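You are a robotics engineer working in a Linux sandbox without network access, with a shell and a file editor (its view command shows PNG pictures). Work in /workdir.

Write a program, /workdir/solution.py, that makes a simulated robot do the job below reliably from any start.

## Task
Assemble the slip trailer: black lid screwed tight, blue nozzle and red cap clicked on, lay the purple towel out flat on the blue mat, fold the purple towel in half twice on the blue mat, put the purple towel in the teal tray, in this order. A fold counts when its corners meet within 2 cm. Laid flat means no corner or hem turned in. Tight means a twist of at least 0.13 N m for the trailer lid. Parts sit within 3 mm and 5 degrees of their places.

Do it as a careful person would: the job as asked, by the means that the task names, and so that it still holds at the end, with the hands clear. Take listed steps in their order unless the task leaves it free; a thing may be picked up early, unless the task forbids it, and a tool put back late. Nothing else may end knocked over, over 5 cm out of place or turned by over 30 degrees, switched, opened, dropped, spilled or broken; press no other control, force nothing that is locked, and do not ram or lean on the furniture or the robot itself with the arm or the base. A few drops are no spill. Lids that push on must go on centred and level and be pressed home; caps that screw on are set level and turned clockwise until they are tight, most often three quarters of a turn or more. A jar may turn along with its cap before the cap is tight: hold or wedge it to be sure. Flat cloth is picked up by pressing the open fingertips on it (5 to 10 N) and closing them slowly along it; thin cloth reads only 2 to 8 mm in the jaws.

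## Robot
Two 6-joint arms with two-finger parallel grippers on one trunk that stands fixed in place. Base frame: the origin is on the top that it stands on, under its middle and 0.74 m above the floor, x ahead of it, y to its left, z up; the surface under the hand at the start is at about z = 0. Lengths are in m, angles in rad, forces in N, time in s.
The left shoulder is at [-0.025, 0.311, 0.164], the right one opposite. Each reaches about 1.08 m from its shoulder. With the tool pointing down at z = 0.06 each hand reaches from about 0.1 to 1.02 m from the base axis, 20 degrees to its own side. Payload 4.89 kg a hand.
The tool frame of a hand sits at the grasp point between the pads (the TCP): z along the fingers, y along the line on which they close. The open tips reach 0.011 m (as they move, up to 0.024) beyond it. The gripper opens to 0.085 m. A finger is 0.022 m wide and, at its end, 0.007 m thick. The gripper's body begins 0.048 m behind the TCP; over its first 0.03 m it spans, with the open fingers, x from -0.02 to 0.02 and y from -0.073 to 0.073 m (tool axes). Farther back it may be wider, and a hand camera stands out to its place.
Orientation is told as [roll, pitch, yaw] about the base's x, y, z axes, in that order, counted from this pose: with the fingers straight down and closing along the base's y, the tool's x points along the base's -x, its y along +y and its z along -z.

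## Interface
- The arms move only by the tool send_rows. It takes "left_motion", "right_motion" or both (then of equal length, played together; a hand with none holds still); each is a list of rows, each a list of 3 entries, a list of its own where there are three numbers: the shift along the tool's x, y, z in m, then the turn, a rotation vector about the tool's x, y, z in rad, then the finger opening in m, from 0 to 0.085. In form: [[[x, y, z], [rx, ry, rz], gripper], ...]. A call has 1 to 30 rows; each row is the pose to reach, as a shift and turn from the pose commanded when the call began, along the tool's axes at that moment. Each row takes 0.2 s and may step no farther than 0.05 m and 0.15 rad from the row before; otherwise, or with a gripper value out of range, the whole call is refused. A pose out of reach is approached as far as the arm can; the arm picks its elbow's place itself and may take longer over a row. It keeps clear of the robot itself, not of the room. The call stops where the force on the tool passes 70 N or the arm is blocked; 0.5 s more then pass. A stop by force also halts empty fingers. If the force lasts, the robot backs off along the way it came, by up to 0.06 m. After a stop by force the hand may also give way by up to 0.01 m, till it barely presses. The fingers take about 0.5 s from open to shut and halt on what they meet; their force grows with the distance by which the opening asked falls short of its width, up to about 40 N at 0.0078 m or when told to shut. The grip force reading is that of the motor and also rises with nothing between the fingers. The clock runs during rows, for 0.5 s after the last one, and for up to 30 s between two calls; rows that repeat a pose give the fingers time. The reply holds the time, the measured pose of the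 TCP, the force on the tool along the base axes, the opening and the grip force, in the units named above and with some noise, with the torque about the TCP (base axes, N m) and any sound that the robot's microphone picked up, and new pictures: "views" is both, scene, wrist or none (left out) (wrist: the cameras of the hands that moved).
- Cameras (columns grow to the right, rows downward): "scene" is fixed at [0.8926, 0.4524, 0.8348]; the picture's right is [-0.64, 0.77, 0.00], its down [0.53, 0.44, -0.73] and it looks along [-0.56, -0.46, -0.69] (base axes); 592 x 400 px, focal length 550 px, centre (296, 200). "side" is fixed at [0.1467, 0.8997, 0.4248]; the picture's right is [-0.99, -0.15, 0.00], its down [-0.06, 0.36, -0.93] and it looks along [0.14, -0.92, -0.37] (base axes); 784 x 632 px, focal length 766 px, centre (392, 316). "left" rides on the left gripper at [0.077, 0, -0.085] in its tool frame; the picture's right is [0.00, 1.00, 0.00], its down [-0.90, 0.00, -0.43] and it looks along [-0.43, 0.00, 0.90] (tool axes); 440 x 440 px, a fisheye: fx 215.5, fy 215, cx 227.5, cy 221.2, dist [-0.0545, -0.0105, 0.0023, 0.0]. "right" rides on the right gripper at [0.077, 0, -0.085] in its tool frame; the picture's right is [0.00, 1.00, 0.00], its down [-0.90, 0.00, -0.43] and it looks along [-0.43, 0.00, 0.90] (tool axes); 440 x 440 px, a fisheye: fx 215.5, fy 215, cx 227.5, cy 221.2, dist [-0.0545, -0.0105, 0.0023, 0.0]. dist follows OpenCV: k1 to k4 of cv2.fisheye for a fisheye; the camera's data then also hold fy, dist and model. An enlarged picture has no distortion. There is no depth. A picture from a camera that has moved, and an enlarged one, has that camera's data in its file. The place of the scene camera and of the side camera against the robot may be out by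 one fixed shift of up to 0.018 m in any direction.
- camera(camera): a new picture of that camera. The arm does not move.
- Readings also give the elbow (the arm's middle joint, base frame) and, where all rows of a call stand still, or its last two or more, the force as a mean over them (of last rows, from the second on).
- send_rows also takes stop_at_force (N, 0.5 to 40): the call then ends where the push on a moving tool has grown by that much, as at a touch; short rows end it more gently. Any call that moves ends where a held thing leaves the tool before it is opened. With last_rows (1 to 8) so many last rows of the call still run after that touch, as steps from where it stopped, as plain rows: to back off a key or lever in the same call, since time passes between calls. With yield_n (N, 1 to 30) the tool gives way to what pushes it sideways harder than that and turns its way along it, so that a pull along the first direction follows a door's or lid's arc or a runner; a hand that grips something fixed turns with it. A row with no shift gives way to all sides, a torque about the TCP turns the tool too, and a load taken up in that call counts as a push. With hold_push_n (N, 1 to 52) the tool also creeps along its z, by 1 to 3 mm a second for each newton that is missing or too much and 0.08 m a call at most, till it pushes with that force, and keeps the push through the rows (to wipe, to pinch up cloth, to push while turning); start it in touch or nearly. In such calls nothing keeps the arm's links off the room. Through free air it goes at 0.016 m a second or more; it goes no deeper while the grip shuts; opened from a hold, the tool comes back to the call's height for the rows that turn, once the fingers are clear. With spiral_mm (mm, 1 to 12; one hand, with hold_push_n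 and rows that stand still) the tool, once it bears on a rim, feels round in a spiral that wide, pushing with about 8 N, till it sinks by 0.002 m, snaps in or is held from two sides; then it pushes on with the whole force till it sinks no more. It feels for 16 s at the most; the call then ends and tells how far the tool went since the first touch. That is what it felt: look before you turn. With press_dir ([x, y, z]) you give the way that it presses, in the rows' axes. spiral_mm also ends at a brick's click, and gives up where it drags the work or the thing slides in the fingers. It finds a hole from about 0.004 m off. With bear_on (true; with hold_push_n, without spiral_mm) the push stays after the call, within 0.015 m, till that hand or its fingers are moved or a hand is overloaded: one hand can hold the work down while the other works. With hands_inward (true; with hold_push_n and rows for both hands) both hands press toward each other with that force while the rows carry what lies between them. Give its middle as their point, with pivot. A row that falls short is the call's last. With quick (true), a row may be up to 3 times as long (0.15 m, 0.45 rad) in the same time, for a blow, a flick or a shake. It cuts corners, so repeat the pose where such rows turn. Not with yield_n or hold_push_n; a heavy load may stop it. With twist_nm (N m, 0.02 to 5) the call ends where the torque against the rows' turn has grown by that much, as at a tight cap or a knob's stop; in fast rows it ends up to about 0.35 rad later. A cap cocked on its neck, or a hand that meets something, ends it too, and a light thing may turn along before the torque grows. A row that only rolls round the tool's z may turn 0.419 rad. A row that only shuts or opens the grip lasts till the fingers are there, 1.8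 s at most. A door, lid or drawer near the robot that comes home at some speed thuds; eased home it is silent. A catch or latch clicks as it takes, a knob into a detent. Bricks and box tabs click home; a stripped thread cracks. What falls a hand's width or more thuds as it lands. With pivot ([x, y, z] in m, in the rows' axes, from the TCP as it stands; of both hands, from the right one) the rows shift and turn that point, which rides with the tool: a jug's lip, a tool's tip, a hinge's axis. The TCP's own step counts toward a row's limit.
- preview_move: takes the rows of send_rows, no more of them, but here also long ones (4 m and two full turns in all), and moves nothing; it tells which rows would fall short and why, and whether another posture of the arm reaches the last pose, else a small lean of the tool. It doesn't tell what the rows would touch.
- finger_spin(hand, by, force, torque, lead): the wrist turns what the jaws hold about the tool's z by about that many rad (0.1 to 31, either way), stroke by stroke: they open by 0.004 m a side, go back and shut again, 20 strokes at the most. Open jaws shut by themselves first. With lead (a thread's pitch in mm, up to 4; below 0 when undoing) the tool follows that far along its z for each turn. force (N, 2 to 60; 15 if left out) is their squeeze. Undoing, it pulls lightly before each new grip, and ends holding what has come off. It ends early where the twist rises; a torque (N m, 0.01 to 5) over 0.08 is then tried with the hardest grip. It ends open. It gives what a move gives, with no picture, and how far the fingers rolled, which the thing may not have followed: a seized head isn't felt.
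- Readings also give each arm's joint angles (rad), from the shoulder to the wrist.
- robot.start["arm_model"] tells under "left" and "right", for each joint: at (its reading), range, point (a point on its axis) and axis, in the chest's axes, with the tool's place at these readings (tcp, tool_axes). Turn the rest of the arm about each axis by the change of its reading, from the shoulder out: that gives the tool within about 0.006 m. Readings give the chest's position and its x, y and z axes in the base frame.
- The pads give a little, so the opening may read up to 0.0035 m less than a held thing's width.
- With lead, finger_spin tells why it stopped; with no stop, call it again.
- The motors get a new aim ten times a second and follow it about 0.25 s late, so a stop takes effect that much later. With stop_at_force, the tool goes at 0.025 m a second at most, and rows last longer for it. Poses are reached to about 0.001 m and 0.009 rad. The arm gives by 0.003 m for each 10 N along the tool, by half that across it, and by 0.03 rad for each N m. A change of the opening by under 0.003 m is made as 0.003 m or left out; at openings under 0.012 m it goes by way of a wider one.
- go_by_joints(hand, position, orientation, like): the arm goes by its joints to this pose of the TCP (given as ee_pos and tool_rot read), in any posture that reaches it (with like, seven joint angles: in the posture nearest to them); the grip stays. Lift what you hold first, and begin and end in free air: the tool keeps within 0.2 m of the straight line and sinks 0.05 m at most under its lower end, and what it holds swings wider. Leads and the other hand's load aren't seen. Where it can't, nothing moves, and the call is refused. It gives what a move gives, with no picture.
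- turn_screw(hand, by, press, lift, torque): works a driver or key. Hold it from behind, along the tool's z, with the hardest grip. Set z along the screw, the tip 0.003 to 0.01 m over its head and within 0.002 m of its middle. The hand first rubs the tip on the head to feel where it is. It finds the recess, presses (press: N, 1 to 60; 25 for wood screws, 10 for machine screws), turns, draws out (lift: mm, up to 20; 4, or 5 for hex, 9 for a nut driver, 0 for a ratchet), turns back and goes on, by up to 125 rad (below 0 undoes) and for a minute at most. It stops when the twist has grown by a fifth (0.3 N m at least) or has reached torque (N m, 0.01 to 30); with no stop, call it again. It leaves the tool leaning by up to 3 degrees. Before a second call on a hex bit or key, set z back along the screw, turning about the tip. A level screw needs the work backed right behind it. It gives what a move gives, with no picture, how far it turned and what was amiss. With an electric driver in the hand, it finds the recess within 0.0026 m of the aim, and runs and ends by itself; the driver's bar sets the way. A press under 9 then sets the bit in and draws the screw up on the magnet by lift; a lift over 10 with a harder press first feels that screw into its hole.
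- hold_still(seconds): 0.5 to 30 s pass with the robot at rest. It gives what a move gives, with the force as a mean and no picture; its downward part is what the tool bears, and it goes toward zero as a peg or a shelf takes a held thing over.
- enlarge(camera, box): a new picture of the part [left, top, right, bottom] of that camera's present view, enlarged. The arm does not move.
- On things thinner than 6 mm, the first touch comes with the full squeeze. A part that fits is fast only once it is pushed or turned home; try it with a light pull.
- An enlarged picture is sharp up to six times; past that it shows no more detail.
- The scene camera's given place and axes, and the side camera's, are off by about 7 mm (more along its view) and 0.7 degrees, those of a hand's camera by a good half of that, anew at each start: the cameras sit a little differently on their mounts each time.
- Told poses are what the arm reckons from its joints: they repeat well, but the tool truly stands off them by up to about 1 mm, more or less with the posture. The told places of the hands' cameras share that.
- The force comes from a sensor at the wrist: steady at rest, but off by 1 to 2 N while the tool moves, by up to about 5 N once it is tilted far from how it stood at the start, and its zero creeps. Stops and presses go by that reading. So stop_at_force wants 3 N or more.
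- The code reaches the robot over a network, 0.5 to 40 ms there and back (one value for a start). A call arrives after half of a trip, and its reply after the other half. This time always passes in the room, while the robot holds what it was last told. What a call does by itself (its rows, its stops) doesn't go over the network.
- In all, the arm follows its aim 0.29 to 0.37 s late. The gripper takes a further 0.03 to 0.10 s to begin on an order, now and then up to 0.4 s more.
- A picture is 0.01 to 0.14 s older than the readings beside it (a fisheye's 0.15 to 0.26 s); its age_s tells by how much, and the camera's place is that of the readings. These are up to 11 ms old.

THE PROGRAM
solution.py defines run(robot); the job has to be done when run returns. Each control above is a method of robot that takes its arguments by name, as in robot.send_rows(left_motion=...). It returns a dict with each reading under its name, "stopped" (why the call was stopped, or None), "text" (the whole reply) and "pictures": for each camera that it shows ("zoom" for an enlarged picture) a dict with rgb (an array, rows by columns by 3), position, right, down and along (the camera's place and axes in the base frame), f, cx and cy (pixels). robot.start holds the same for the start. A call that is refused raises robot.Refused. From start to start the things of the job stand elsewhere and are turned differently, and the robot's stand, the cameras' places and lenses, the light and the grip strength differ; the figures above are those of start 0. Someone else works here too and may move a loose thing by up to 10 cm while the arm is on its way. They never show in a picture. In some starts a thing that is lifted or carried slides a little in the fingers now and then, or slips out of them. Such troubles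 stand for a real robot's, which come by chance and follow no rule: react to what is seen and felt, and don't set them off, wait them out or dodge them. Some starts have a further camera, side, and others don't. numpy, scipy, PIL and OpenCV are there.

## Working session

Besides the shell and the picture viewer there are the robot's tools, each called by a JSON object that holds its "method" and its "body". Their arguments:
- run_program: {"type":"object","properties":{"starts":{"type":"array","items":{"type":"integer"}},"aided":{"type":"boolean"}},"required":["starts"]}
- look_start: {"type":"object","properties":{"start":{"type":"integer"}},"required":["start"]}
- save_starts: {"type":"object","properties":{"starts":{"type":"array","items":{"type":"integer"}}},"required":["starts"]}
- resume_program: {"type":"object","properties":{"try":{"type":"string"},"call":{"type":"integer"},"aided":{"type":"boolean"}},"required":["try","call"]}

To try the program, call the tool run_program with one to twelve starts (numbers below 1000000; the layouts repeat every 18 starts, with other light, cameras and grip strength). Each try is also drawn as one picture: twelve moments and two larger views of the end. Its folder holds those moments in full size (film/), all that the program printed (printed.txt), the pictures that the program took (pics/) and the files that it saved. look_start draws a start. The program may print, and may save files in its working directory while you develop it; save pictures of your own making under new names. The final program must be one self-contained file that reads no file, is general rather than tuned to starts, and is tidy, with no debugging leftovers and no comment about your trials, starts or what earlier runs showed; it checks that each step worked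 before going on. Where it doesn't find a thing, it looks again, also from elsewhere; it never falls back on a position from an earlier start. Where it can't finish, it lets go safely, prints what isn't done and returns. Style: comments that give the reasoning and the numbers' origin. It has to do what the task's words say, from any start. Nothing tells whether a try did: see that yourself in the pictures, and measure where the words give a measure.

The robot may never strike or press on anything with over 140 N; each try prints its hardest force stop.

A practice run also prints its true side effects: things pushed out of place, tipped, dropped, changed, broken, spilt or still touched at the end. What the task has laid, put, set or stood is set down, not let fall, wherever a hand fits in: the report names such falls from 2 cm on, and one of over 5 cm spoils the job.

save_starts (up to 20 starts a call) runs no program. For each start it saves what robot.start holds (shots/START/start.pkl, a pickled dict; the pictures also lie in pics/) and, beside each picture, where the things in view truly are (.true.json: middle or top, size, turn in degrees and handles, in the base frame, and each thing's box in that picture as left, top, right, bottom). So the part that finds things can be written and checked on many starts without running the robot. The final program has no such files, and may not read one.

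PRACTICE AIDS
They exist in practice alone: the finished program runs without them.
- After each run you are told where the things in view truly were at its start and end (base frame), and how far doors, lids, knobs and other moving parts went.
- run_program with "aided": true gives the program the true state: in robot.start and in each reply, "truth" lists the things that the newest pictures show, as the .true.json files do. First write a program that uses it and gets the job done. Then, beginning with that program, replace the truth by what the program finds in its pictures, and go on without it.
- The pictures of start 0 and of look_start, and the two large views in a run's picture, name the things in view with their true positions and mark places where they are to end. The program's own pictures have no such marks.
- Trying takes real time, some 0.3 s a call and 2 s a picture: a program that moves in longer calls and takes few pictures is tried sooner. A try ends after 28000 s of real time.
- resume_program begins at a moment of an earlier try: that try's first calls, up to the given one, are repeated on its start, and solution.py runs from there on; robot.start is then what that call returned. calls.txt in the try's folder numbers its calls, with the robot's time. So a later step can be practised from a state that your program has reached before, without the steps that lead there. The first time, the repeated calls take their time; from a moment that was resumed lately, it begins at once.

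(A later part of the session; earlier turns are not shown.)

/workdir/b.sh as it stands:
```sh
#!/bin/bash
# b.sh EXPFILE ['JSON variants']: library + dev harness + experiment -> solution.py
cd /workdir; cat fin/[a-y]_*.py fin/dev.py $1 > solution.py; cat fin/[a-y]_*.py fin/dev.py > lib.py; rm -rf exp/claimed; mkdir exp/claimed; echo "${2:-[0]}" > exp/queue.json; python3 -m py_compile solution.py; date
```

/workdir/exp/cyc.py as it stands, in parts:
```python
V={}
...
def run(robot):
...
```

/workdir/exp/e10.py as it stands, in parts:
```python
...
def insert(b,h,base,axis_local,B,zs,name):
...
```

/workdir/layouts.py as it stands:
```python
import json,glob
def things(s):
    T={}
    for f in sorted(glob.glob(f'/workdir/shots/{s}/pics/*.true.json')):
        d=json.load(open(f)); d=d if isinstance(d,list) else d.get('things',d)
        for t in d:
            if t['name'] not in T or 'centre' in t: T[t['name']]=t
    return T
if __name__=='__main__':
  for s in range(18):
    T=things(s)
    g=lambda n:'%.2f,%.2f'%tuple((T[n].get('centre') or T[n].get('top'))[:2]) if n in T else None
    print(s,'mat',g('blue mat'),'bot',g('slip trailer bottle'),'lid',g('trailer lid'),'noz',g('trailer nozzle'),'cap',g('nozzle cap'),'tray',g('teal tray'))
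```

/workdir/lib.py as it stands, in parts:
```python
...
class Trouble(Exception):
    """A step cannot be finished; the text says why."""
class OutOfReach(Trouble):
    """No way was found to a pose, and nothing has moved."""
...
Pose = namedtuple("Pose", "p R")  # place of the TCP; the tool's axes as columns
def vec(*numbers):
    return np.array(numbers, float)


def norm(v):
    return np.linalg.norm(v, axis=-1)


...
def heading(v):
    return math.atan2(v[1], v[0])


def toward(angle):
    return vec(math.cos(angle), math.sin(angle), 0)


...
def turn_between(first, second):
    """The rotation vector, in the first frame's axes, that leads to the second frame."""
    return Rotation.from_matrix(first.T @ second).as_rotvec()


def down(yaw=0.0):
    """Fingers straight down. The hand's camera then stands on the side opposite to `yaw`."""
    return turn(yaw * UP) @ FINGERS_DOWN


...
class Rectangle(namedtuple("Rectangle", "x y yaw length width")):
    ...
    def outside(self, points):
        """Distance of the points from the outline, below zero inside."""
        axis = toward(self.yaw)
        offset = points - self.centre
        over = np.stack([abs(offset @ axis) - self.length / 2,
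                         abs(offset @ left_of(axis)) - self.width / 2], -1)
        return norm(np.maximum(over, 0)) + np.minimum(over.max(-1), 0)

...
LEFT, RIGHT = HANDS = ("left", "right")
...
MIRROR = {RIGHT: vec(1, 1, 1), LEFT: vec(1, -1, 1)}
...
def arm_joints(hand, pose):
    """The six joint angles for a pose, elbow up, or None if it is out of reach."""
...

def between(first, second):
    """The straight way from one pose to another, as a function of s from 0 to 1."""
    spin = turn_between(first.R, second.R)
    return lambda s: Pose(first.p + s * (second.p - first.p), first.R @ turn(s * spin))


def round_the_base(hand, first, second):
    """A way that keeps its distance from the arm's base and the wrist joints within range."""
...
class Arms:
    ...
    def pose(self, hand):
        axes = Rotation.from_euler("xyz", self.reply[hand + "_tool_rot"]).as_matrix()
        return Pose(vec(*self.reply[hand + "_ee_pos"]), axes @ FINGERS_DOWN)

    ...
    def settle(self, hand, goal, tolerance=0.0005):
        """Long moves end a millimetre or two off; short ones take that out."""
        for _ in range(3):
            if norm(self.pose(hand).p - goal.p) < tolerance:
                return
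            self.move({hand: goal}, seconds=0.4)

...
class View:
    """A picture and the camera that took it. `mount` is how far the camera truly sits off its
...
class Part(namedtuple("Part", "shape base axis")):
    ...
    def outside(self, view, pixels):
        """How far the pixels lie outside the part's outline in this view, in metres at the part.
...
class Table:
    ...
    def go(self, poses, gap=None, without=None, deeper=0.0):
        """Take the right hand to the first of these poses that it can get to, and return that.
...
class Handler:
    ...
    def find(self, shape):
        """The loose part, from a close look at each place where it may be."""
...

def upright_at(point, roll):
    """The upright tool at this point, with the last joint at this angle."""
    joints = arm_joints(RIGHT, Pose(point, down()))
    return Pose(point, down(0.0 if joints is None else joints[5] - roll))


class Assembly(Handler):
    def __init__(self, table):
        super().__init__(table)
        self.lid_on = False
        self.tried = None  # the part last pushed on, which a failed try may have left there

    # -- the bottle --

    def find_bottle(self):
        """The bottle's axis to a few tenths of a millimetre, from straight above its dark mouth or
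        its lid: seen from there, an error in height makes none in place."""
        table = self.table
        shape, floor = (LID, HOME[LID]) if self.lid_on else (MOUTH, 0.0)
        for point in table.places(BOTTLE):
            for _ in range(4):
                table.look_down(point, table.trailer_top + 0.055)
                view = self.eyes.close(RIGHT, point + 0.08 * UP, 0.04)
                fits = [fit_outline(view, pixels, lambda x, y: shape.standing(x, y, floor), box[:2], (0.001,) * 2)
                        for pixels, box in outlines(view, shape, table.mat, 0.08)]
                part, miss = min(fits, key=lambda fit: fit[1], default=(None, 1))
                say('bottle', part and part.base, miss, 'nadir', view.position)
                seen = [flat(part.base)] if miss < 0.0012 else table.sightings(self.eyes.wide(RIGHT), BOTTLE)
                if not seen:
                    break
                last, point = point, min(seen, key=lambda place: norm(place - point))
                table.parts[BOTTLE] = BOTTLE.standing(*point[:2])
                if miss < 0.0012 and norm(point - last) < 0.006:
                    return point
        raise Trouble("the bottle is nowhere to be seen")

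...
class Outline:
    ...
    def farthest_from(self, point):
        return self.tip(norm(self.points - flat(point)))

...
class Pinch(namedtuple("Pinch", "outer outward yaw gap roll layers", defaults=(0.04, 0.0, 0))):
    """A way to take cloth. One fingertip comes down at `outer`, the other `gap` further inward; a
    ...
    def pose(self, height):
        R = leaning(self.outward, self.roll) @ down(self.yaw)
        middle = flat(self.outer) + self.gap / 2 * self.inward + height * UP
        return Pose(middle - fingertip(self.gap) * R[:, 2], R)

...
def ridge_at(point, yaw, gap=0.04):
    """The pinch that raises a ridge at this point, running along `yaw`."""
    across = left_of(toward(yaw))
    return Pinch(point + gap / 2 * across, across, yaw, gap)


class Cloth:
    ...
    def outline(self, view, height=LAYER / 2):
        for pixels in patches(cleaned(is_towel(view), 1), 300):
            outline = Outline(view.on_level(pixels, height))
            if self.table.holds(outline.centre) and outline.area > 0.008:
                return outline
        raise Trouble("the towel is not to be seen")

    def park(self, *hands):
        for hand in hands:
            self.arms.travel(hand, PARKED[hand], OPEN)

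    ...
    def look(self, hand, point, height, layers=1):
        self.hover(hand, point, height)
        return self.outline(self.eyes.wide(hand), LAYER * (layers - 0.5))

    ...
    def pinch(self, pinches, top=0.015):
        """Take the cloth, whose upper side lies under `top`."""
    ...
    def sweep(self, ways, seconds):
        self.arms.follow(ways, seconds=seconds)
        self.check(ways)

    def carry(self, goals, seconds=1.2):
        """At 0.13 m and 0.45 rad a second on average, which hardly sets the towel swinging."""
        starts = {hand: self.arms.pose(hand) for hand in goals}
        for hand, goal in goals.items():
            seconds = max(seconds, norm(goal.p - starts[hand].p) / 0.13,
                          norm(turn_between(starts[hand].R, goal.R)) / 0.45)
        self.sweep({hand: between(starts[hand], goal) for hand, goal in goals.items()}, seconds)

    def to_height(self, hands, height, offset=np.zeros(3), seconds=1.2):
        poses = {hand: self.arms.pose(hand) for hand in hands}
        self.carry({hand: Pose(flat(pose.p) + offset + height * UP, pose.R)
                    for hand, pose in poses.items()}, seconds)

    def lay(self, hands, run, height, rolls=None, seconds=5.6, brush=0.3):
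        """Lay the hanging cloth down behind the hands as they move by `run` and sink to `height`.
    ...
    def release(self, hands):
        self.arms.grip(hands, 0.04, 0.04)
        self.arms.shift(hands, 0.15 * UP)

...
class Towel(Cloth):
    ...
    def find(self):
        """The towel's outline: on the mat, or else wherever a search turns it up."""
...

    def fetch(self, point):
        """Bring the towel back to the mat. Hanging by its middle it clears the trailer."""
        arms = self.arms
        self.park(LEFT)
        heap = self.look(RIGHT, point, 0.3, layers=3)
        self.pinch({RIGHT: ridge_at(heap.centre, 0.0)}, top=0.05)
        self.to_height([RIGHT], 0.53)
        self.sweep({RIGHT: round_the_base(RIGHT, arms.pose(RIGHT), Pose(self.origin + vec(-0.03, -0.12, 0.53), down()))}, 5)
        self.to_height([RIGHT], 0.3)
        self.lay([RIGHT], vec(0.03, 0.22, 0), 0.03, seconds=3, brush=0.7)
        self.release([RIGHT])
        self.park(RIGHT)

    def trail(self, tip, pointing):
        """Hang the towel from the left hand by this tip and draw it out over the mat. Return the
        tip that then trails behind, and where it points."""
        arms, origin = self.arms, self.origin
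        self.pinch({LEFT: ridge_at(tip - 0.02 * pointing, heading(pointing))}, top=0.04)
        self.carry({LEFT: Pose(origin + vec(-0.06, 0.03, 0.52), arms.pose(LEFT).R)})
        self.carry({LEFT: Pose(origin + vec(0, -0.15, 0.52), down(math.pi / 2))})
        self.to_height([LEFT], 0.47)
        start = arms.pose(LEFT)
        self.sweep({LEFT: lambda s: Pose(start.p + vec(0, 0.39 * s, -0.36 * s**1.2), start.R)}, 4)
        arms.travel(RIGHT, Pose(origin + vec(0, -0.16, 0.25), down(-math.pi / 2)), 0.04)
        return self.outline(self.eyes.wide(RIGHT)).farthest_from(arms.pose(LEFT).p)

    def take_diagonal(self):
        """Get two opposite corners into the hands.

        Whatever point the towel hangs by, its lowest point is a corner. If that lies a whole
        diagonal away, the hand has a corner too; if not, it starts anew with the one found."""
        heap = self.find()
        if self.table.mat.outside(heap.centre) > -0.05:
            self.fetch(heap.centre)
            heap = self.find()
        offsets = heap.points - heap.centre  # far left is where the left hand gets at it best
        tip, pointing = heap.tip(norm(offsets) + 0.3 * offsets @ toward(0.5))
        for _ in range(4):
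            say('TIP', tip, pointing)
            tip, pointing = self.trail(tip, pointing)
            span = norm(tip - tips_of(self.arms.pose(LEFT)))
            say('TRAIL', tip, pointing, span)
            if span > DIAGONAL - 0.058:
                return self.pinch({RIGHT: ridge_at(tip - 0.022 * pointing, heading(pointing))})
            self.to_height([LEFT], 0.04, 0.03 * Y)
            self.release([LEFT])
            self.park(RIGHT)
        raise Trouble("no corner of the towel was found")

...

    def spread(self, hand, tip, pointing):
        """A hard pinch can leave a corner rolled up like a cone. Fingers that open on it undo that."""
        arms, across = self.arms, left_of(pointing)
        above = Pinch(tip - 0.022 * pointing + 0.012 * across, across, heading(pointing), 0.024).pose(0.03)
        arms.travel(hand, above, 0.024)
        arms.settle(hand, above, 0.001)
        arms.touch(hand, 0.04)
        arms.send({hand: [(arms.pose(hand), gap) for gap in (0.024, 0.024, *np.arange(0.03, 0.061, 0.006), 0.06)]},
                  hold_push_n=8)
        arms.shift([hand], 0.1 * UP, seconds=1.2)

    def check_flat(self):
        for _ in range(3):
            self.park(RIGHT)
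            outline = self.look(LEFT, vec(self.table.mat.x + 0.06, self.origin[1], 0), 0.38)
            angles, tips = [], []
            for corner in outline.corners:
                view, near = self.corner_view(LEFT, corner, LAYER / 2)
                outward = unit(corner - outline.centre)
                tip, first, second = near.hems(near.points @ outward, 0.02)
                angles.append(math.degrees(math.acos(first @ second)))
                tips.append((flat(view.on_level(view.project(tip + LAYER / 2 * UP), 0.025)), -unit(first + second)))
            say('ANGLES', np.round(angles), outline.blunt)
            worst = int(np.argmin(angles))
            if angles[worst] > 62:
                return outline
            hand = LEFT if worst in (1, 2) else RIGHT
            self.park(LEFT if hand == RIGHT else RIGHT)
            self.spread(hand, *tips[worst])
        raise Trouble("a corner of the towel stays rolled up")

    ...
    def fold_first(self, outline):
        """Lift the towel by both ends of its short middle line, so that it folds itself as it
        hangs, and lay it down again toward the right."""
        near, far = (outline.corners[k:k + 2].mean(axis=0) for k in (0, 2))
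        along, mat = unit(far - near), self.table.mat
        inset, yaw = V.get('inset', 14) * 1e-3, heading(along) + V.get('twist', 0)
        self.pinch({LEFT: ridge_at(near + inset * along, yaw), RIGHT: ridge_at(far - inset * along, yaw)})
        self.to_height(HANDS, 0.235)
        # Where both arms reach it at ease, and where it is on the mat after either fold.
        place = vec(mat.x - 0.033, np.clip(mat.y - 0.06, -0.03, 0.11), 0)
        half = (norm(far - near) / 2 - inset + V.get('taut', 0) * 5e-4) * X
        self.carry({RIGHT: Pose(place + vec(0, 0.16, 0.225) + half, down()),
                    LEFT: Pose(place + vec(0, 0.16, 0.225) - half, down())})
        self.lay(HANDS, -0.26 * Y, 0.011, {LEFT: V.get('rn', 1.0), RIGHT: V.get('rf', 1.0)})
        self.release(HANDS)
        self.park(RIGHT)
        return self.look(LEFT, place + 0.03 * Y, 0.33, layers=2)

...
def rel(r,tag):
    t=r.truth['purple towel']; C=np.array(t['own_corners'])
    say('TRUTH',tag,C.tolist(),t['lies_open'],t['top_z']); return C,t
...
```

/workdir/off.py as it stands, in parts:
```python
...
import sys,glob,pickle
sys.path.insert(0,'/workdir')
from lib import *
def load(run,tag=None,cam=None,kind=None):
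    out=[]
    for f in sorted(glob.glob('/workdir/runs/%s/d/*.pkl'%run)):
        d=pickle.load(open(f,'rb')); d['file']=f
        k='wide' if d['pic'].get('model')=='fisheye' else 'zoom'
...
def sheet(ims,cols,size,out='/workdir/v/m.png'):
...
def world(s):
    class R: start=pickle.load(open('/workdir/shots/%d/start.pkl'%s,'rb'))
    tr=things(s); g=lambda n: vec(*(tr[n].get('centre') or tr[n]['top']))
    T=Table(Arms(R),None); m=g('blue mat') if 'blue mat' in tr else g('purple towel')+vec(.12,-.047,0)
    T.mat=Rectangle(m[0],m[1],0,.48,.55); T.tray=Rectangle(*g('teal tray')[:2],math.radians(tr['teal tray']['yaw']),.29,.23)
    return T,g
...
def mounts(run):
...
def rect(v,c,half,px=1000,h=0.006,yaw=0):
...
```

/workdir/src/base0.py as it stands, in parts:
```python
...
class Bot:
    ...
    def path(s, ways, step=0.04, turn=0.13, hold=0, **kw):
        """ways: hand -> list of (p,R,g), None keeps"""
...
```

```bash
cd /workdir && grep -H -E "ANGLES|TRAIL|CYCLE" runs/060_start{0,3,9,7}/log.txt | sed -e 's/runs.060_start//; s/.log.txt//; s/{.*//' | cut -c1-110; cat > /tmp/s4.py <<'E'
import sys; sys.path.insert(0,'/workdir')
from off import *
ims=[]
def add(run,lo,hi,kind,last=None):
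    ds=[d for d in load(run,kind=kind) if lo<=int(d['file'][-7:-4])<=hi]
    for d in ds[-last:] if last else ds:
        v=View(d['pic'],mounts(run)[d['cam']]); C=np.array(d['truth']['purple towel']['own_corners'])
        im=(rect(v,C.mean(0),0.28,700) if kind=='wide' else v.rgb).copy()
        cv2.putText(im,run[9:]+' '+d['file'][-7:-4],(5,20),0,.7,(255,255,255),2); ims.append(im)
add('060_start0',165,330,'wide'); add('060_start0',165,330,'zoom',4); add('060_start3',380,411,'wide',1); add('060_start3',380,411,'zoom',4)
print(len(ims)); sheet(ims,5,280)
E
python3 /tmp/s4.py
```

```text
0:CYCLE 0 
0:TRAIL [ 0.3795 -0.0825  0.    ] [-0.2567 -0.9665 -0.    ] 0.4576283626221408
0:ANGLES [93. 97. 79. 97.] [0.0083 0.0045 0.003  0.0026]
0:CYCLE 1 
0:TRAIL [0.4406 0.1412 0.    ] [ 0.272  -0.9623 -0.    ] 0.24163389772602673
0:TRAIL [0.4088 0.1027 0.    ] [ 0.1933 -0.9811 -0.    ] 0.2751969734941191
0:TRAIL [ 0.448  -0.0671  0.    ] [-0.1217 -0.9926 -0.    ] 0.440385300782784
0:ANGLES [ 90. 137.  47.  90.] [0.0185 0.0234 0.0016 0.0031]
0:ANGLES [ 92. 135.  45.  90.] [0.0171 0.0227 0.002  0.0036]
0:ANGLES [ 91. 135.  46.  91.] [0.0176 0.0221 0.0019 0.0045]
0:CYCLE 2 
0:TRAIL [ 0.4304 -0.0695  0.    ] [-0.2237 -0.9747 -0.    ] 0.44221966046483524
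0:ANGLES [ 93. 134.  45.  92.] [0.0137 0.0203 0.0015 0.0045]
0:ANGLES [ 92. 130.  71.  92.] [0.0118 0.0207 0.0029 0.0051]
3:CYCLE 0 
3:TRAIL [ 0.3793 -0.0849  0.    ] [-0.2601 -0.9656 -0.    ] 0.46058044675158055
3:ANGLES [ 94. 100.  78.  95.] [0.0094 0.0057 0.0032 0.0023]
3:CYCLE 1 
3:TRAIL [ 0.3961 -0.0379  0.    ] [ 0.2125 -0.9772 -0.    ] 0.4124866101955267
3:TRAIL [ 0.3559 -0.0682  0.    ] [-0.074  -0.9973 -0.    ] 0.4455208039335758
3:ANGLES [93. 89. 48. 99.] [0.0087 0.0071 0.0075 0.0074]
3:ANGLES [93. 89. 40. 99.] [0.01   0.0086 0.0014 0.0069]
3:ANGLES [95. 91. 46. 99.] [0.0089 0.0085 0.0017 0.0068]
3:CYCLE 2 
3:TRAIL [ 0.5102 -0.073   0.    ] [ 0.1804 -0.9836 -0.    ] 0.45634155457794456
3:ANGLES [94. 99. 41. 93.] [0.0107 0.0084 0.0019 0.0009]
3:ANGLES [ 92. 100.  46.  93.] [0.0098 0.01   0.004  0.0011]
3:ANGLES [92. 99. 45. 93.] [0.0103 0.0094 0.005  0.0015]
9:CYCLE 0 
9:TRAIL [ 0.379  -0.0826  0.    ] [-0.291  -0.9567 -0.    ] 0.45827651178083817
9:ANGLES [94. 91. 54. 93.] [0.0103 0.0042 0.0066 0.0047]
9:ANGLES [94. 92. 90. 94.] [0.0098 0.0048 0.0023 0.0047]
9:CYCLE 1 
9:TRAIL [0.4157 0.0716 0.    ] [-0.2209 -0.9753 -0.    ] 0.30604435285810494
9:CYCLE 2 
9:TRAIL [0.4247 0.0141 0.    ] [ 0.0654 -0.9979 -0.    ] 0.3612451427880662
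9:TRAIL [ 0.4861 -0.0761  0.    ] [ 0.2327 -0.9726 -0.    ] 0.4544755848058214
7:CYCLE 0 
7:TRAIL [ 0.3831 -0.1345  0.    ] [-0.2577 -0.9662 -0.    ] 0.4591439164914808
7:ANGLES [91. 99. 77. 94.] [0.01   0.0061 0.0025 0.0013]
7:CYCLE 1 
7:CYCLE 2 
7:TRAIL [ 0.4071 -0.0331  0.    ] [ 0.4217 -0.9067 -0.    ] 0.3589095084118884
7:TRAIL [ 0.4092 -0.1097  0.    ] [ 0.1026 -0.9947 -0.    ] 0.43221397655094435
7:ANGLES [92. 99. 90. 89.] [0.0059 0.0071 0.0009 0.0026]
19
```

View /workdir/v/m.png

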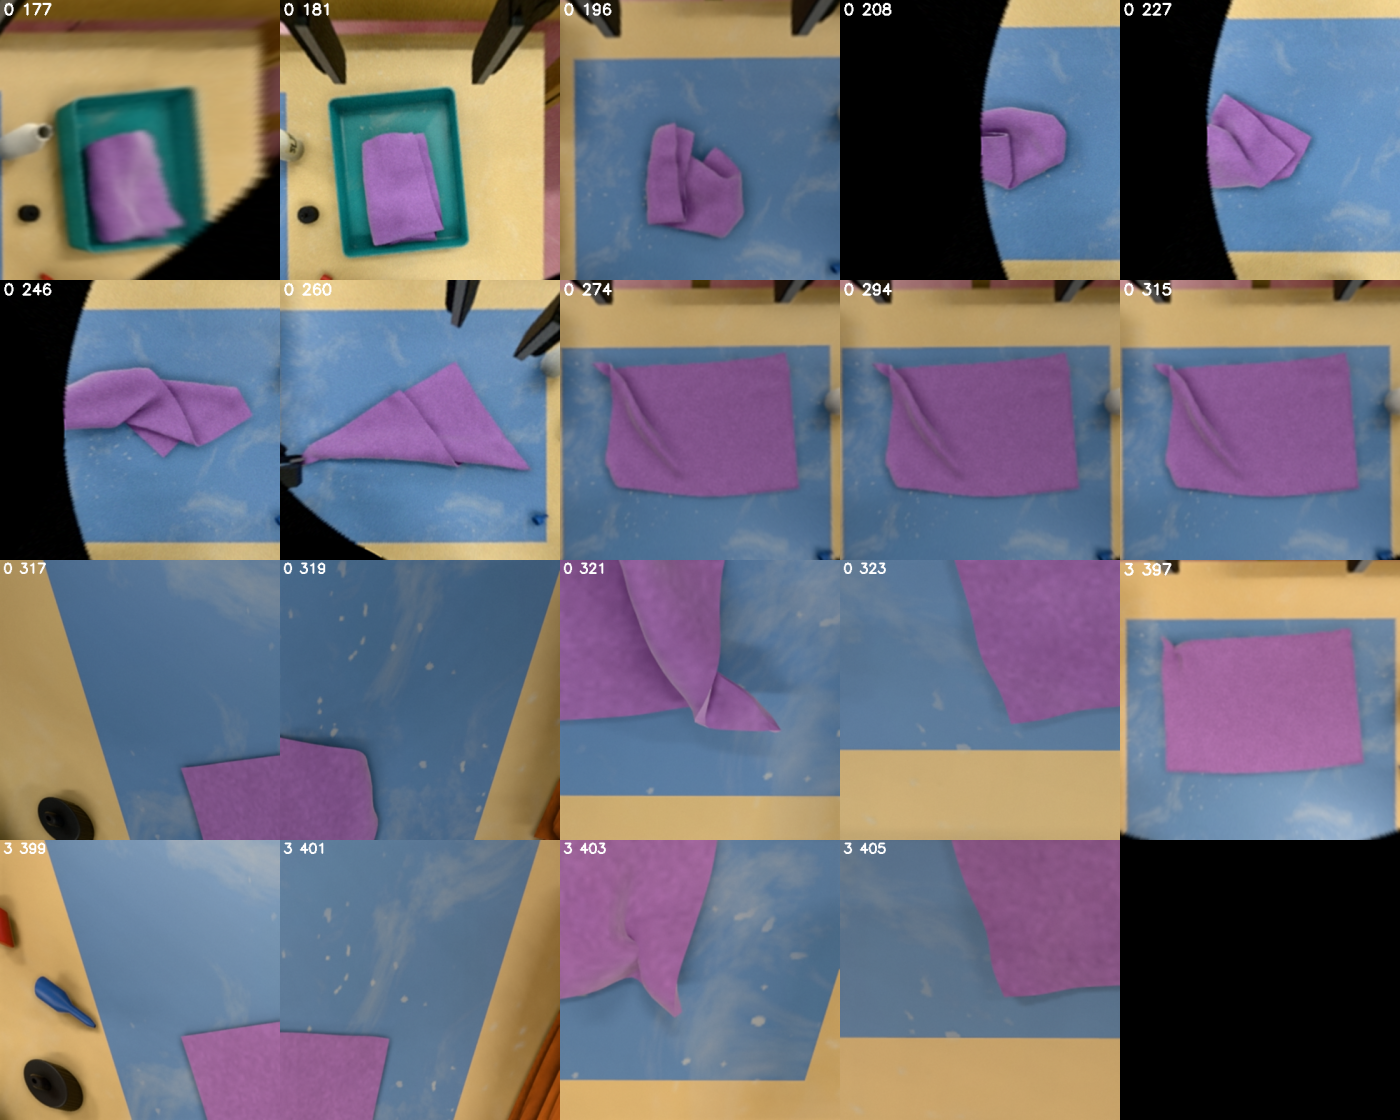

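```bash
cd /workdir && sed -n 14,21p fin/g_trailer.py && python3 - <<'E'
p='fin/h_cloth.py'; s=open(p).read()
s=s.replace('''    def to_height(self, hands''','''    def swing(self, hand, goal):
        """As carry(), but for one hand, and the way round that the wrist's joints allow."""
        way = round_the_base(hand, self.arms.pose(hand), goal)
        steps = list(itertools.pairwise(map(way, np.linspace(0, 1, 9))))
        self.sweep({hand: way}, max(1.2, sum(norm(b.p - a.p) for a, b in steps) / 0.13,
                                    sum(norm(turn_between(a.R, b.R)) for a, b in steps) / 0.45))

    def to_height(self, hands''')
open(p,'w').write(s)
p='fin/i_towel.py'; s=open(p).read()
old=s[s.index('    def fetch(self'):s.index('        self.to_height([LEFT], 0.47)')]
new='''    def fetch(self, point):
        """Bring the towel back to the mat, and return where it was let go. Hanging by its middle
        it clears the trailer."""
        self.park(LEFT)
        heap = self.look(RIGHT, point, 0.3, layers=3)
        self.pinch({RIGHT: ridge_at(heap.centre, 0.0, V.get('fg', 0.04))}, top=0.05)
        self.to_height([RIGHT], 0.53)
        self.swing(RIGHT, Pose(self.origin + vec(-0.03, -0.15, 0.53), down()))
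        self.to_height([RIGHT], 0.37)
        self.lay([RIGHT], vec(0.03, 0.33, 0), 0.03, seconds=4, brush=0.5)
        self.release([RIGHT])
        self.park(RIGHT)
        return self.origin + 0.18 * Y

    def trail(self, tip, pointing):
        """Hang the towel from the left hand by this tip and draw it out over the mat. Return the
        tip that then trails behind, and where it points."""
        arms, origin = self.arms, self.origin
        spot, high = tip - 0.02 * pointing, origin + vec(-0.06, 0.03, 0.52)
        self.pinch({LEFT: ridge_at(spot, reachable_yaw(LEFT, spot, heading(pointing)))}, top=0.04)
        self.swing(LEFT, upright_at(LEFT, high, arm_joints(LEFT, arms.pose(LEFT))[5]))
        self.swing(LEFT, Pose(origin + vec(0, -0.15, 0.52), down(math.pi / 2)))
'''
s=s.replace(old,new)
old=s[s.index('        heap = self.find()\n        if'):s.index('        for _ in range(4):')]
new='''        heap = self.find()
        if self.table.mat.outside(heap.centre) > -0.05:
            head = self.fetch(heap.centre)
            tip, pointing = self.find().farthest_from(head)
        else:
            offsets = heap.points - heap.centre  # far left is where the left hand gets at it best
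            tip, pointing = heap.tip(norm(offsets) + 0.3 * offsets @ toward(0.5))
'''
s=s.replace(old,new)
s=s.replace('''    def spread(self, hand, tip, pointing):''','''    def spread(self, hand, point, pointing):''').replace("Pinch(tip - 0.022 * pointing + 0.012 * across","Pinch(point + 0.012 * across")
s=s.replace('''        for _ in range(3):
            self.park(RIGHT)
            outline''','''        for depth in (0.022, 0.04, 0.03, 0.055, None):
            self.park(RIGHT)
            outline''')
s=s.replace('''            if angles[worst] > 62:
                return outline
''','''            if angles[worst] > 62 or depth is None:
                break
''').replace('''            self.spread(hand, *tips[worst])
        raise Trouble("a corner of the towel stays rolled up")''','''            tip, pointing = tips[worst]
            self.spread(hand, tip - depth * pointing, pointing)
        if min(angles) <= 62 or max(angles) > 115 or outline.area < 0.098:
            raise Trouble("the towel does not lie flat")
        return outline''')
s=s.replace("{LEFT: V.get('rn', 1.0), RIGHT: V.get('rf', 1.0)}","dict.fromkeys(HANDS, V.get('kroll', 1.0))")
open(p,'w').write(s)
p='fin/g_trailer.py'; s=open(p).read()
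i=s.index('def upright_at'); j=s.index('class Assembly'); s=s[:i]+s[j:]
s=s.replace('upright_at(','upright_at(RIGHT, '); open(p,'w').write(s)
p='fin/b_arms.py'; s=open(p).read()
s=s.replace('''def between(first''','''def upright_at(hand, point, roll):
    """The pose at this point with the fingers down and the last joint at `roll`."""
    joints = arm_joints(hand, Pose(point, down()))
    if joints is None:
        raise OutOfReach(f"the {hand} hand does not reach that far")
    return Pose(point, down(MIRROR[hand][1] * (joints[5] - roll)))


def reachable_yaw(hand, point, yaw):
    """This yaw for a hand that points down, or the nearest that the last joint allows."""
    joints = arm_joints(hand, Pose(point, down(yaw)))
    return yaw if joints is None else yaw + MIRROR[hand][1] * (joints[5] - np.clip(joints[5], -2.9, 2.9))


def between(first''')
open(p,'w').write(s)
E
grep -n upright_at fin/*.py; ./b.sh exp/cyc.py '[{"n":2,"vary":{"twist":[0.06,0.12,0.18],"kroll":[1.0,1.2],"fg":[0.04,0.05]}}]'; python3 -c "
from lib import *
for h in HANDS:
    p=vec(.4,.1,.1); print(arm_joints(h,upright_at(h,p,1.3))[5],[round(arm_joints(h,Pose(p,down(reachable_yaw(h,p,y))))[5],2) for y in np.arange(-3.1,3.2,.2)][::1])"
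```

```text
def upright_at(point, roll):
    """The upright tool at this point, with the last joint at this angle."""
    joints = arm_joints(RIGHT, Pose(point, down()))
    return Pose(point, down(0.0 if joints is None else joints[5] - roll))


fin/b_arms.py:57:def upright_at(hand, point, roll):
fin/g_trailer.py:49:        return all(self.table.room(upright_at(RIGHT, point + 0.093 * UP, roll), 0.05, obstacles) > margin
fin/g_trailer.py:82:        R = upright_at(RIGHT, axis + 0.1 * UP, -STROKE / 2 if shape is LID else roll).R
fin/g_trailer.py:189:            self.pick(lid, [upright_at(RIGHT, upright_grip(lid, 0).p, -STROKE / 2)])
fin/g_trailer.py:228:        top = upright_at(RIGHT, axis + (HOME[shape] + shape.length + fingertip(0)) * UP, 0.0)
fin/i_towel.py:38:        self.swing(LEFT, upright_at(LEFT, high, arm_joints(LEFT, arms.pose(LEFT))[5]))
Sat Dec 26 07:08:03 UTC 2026
1.3 [np.float64(-2.64), np.float64(-2.44), np.float64(-2.24), np.float64(-2.04), np.float64(-1.84), np.float64(-1.64), np.float64(-1.44), np.float64(-1.24), np.float64(-1.04), np.float64(-0.84), np.float64(-0.64), np.float64(-0.44), np.float64(-0.24), np.float64(-0.04), np.float64(0.16), np.float64(0.36), np.float64(0.56), np.float64(0.76), np.float64(0.96), np.float64(1.16), np.float64(1.36), np.float64(1.56), np.float64(1.76), np.float64(1.96), np.float64(2.16), np.float64(2.36), np.float64(2.56), np.float64(2.76), np.float64(2.9), np.float64(-2.9), np.float64(-2.9), np.float64(-2.72)]
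1.3 [np.float64(-2.41), np.float64(-2.61), np.float64(-2.81), np.float64(-2.9), np.float64(2.9), np.float64(2.87), np.float64(2.67), np.float64(2.47), np.float64(2.27), np.float64(2.07), np.float64(1.87), np.float64(1.67), np.float64(1.47), np.float64(1.27), np.float64(1.07), np.float64(0.87), np.float64(0.67), np.float64(0.47), np.float64(0.27), np.float64(0.07), np.float64(-0.13), np.float64(-0.33), np.float64(-0.53), np.float64(-0.73), np.float64(-0.93), np.float64(-1.13), np.float64(-1.33), np.float64(-1.53), np.float64(-1.73), np.float64(-1.93), np.float64(-2.13), np.float64(-2.33)]
```

```bash
cd /workdir && python3 - <<'E'
p='fin/b_arms.py'; s=open(p).read()
s=s.replace('''    if joints is None:
        raise OutOfReach(f"the {hand} hand does not reach that far")
    return Pose(point, down(MIRROR[hand][1] * (joints[5] - roll)))''','''    return Pose(point, down(0.0 if joints is None else MIRROR[hand][1] * (joints[5] - roll)))''')
open(p,'w').write(s)
E
./b.sh exp/cyc.py '[{"n":2,"vary":{"twist":[0.06,0.12,0.18],"kroll":[1.0,1.2],"fg":[0.04,0.05]}}]'
```

```text
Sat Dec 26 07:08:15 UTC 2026
```

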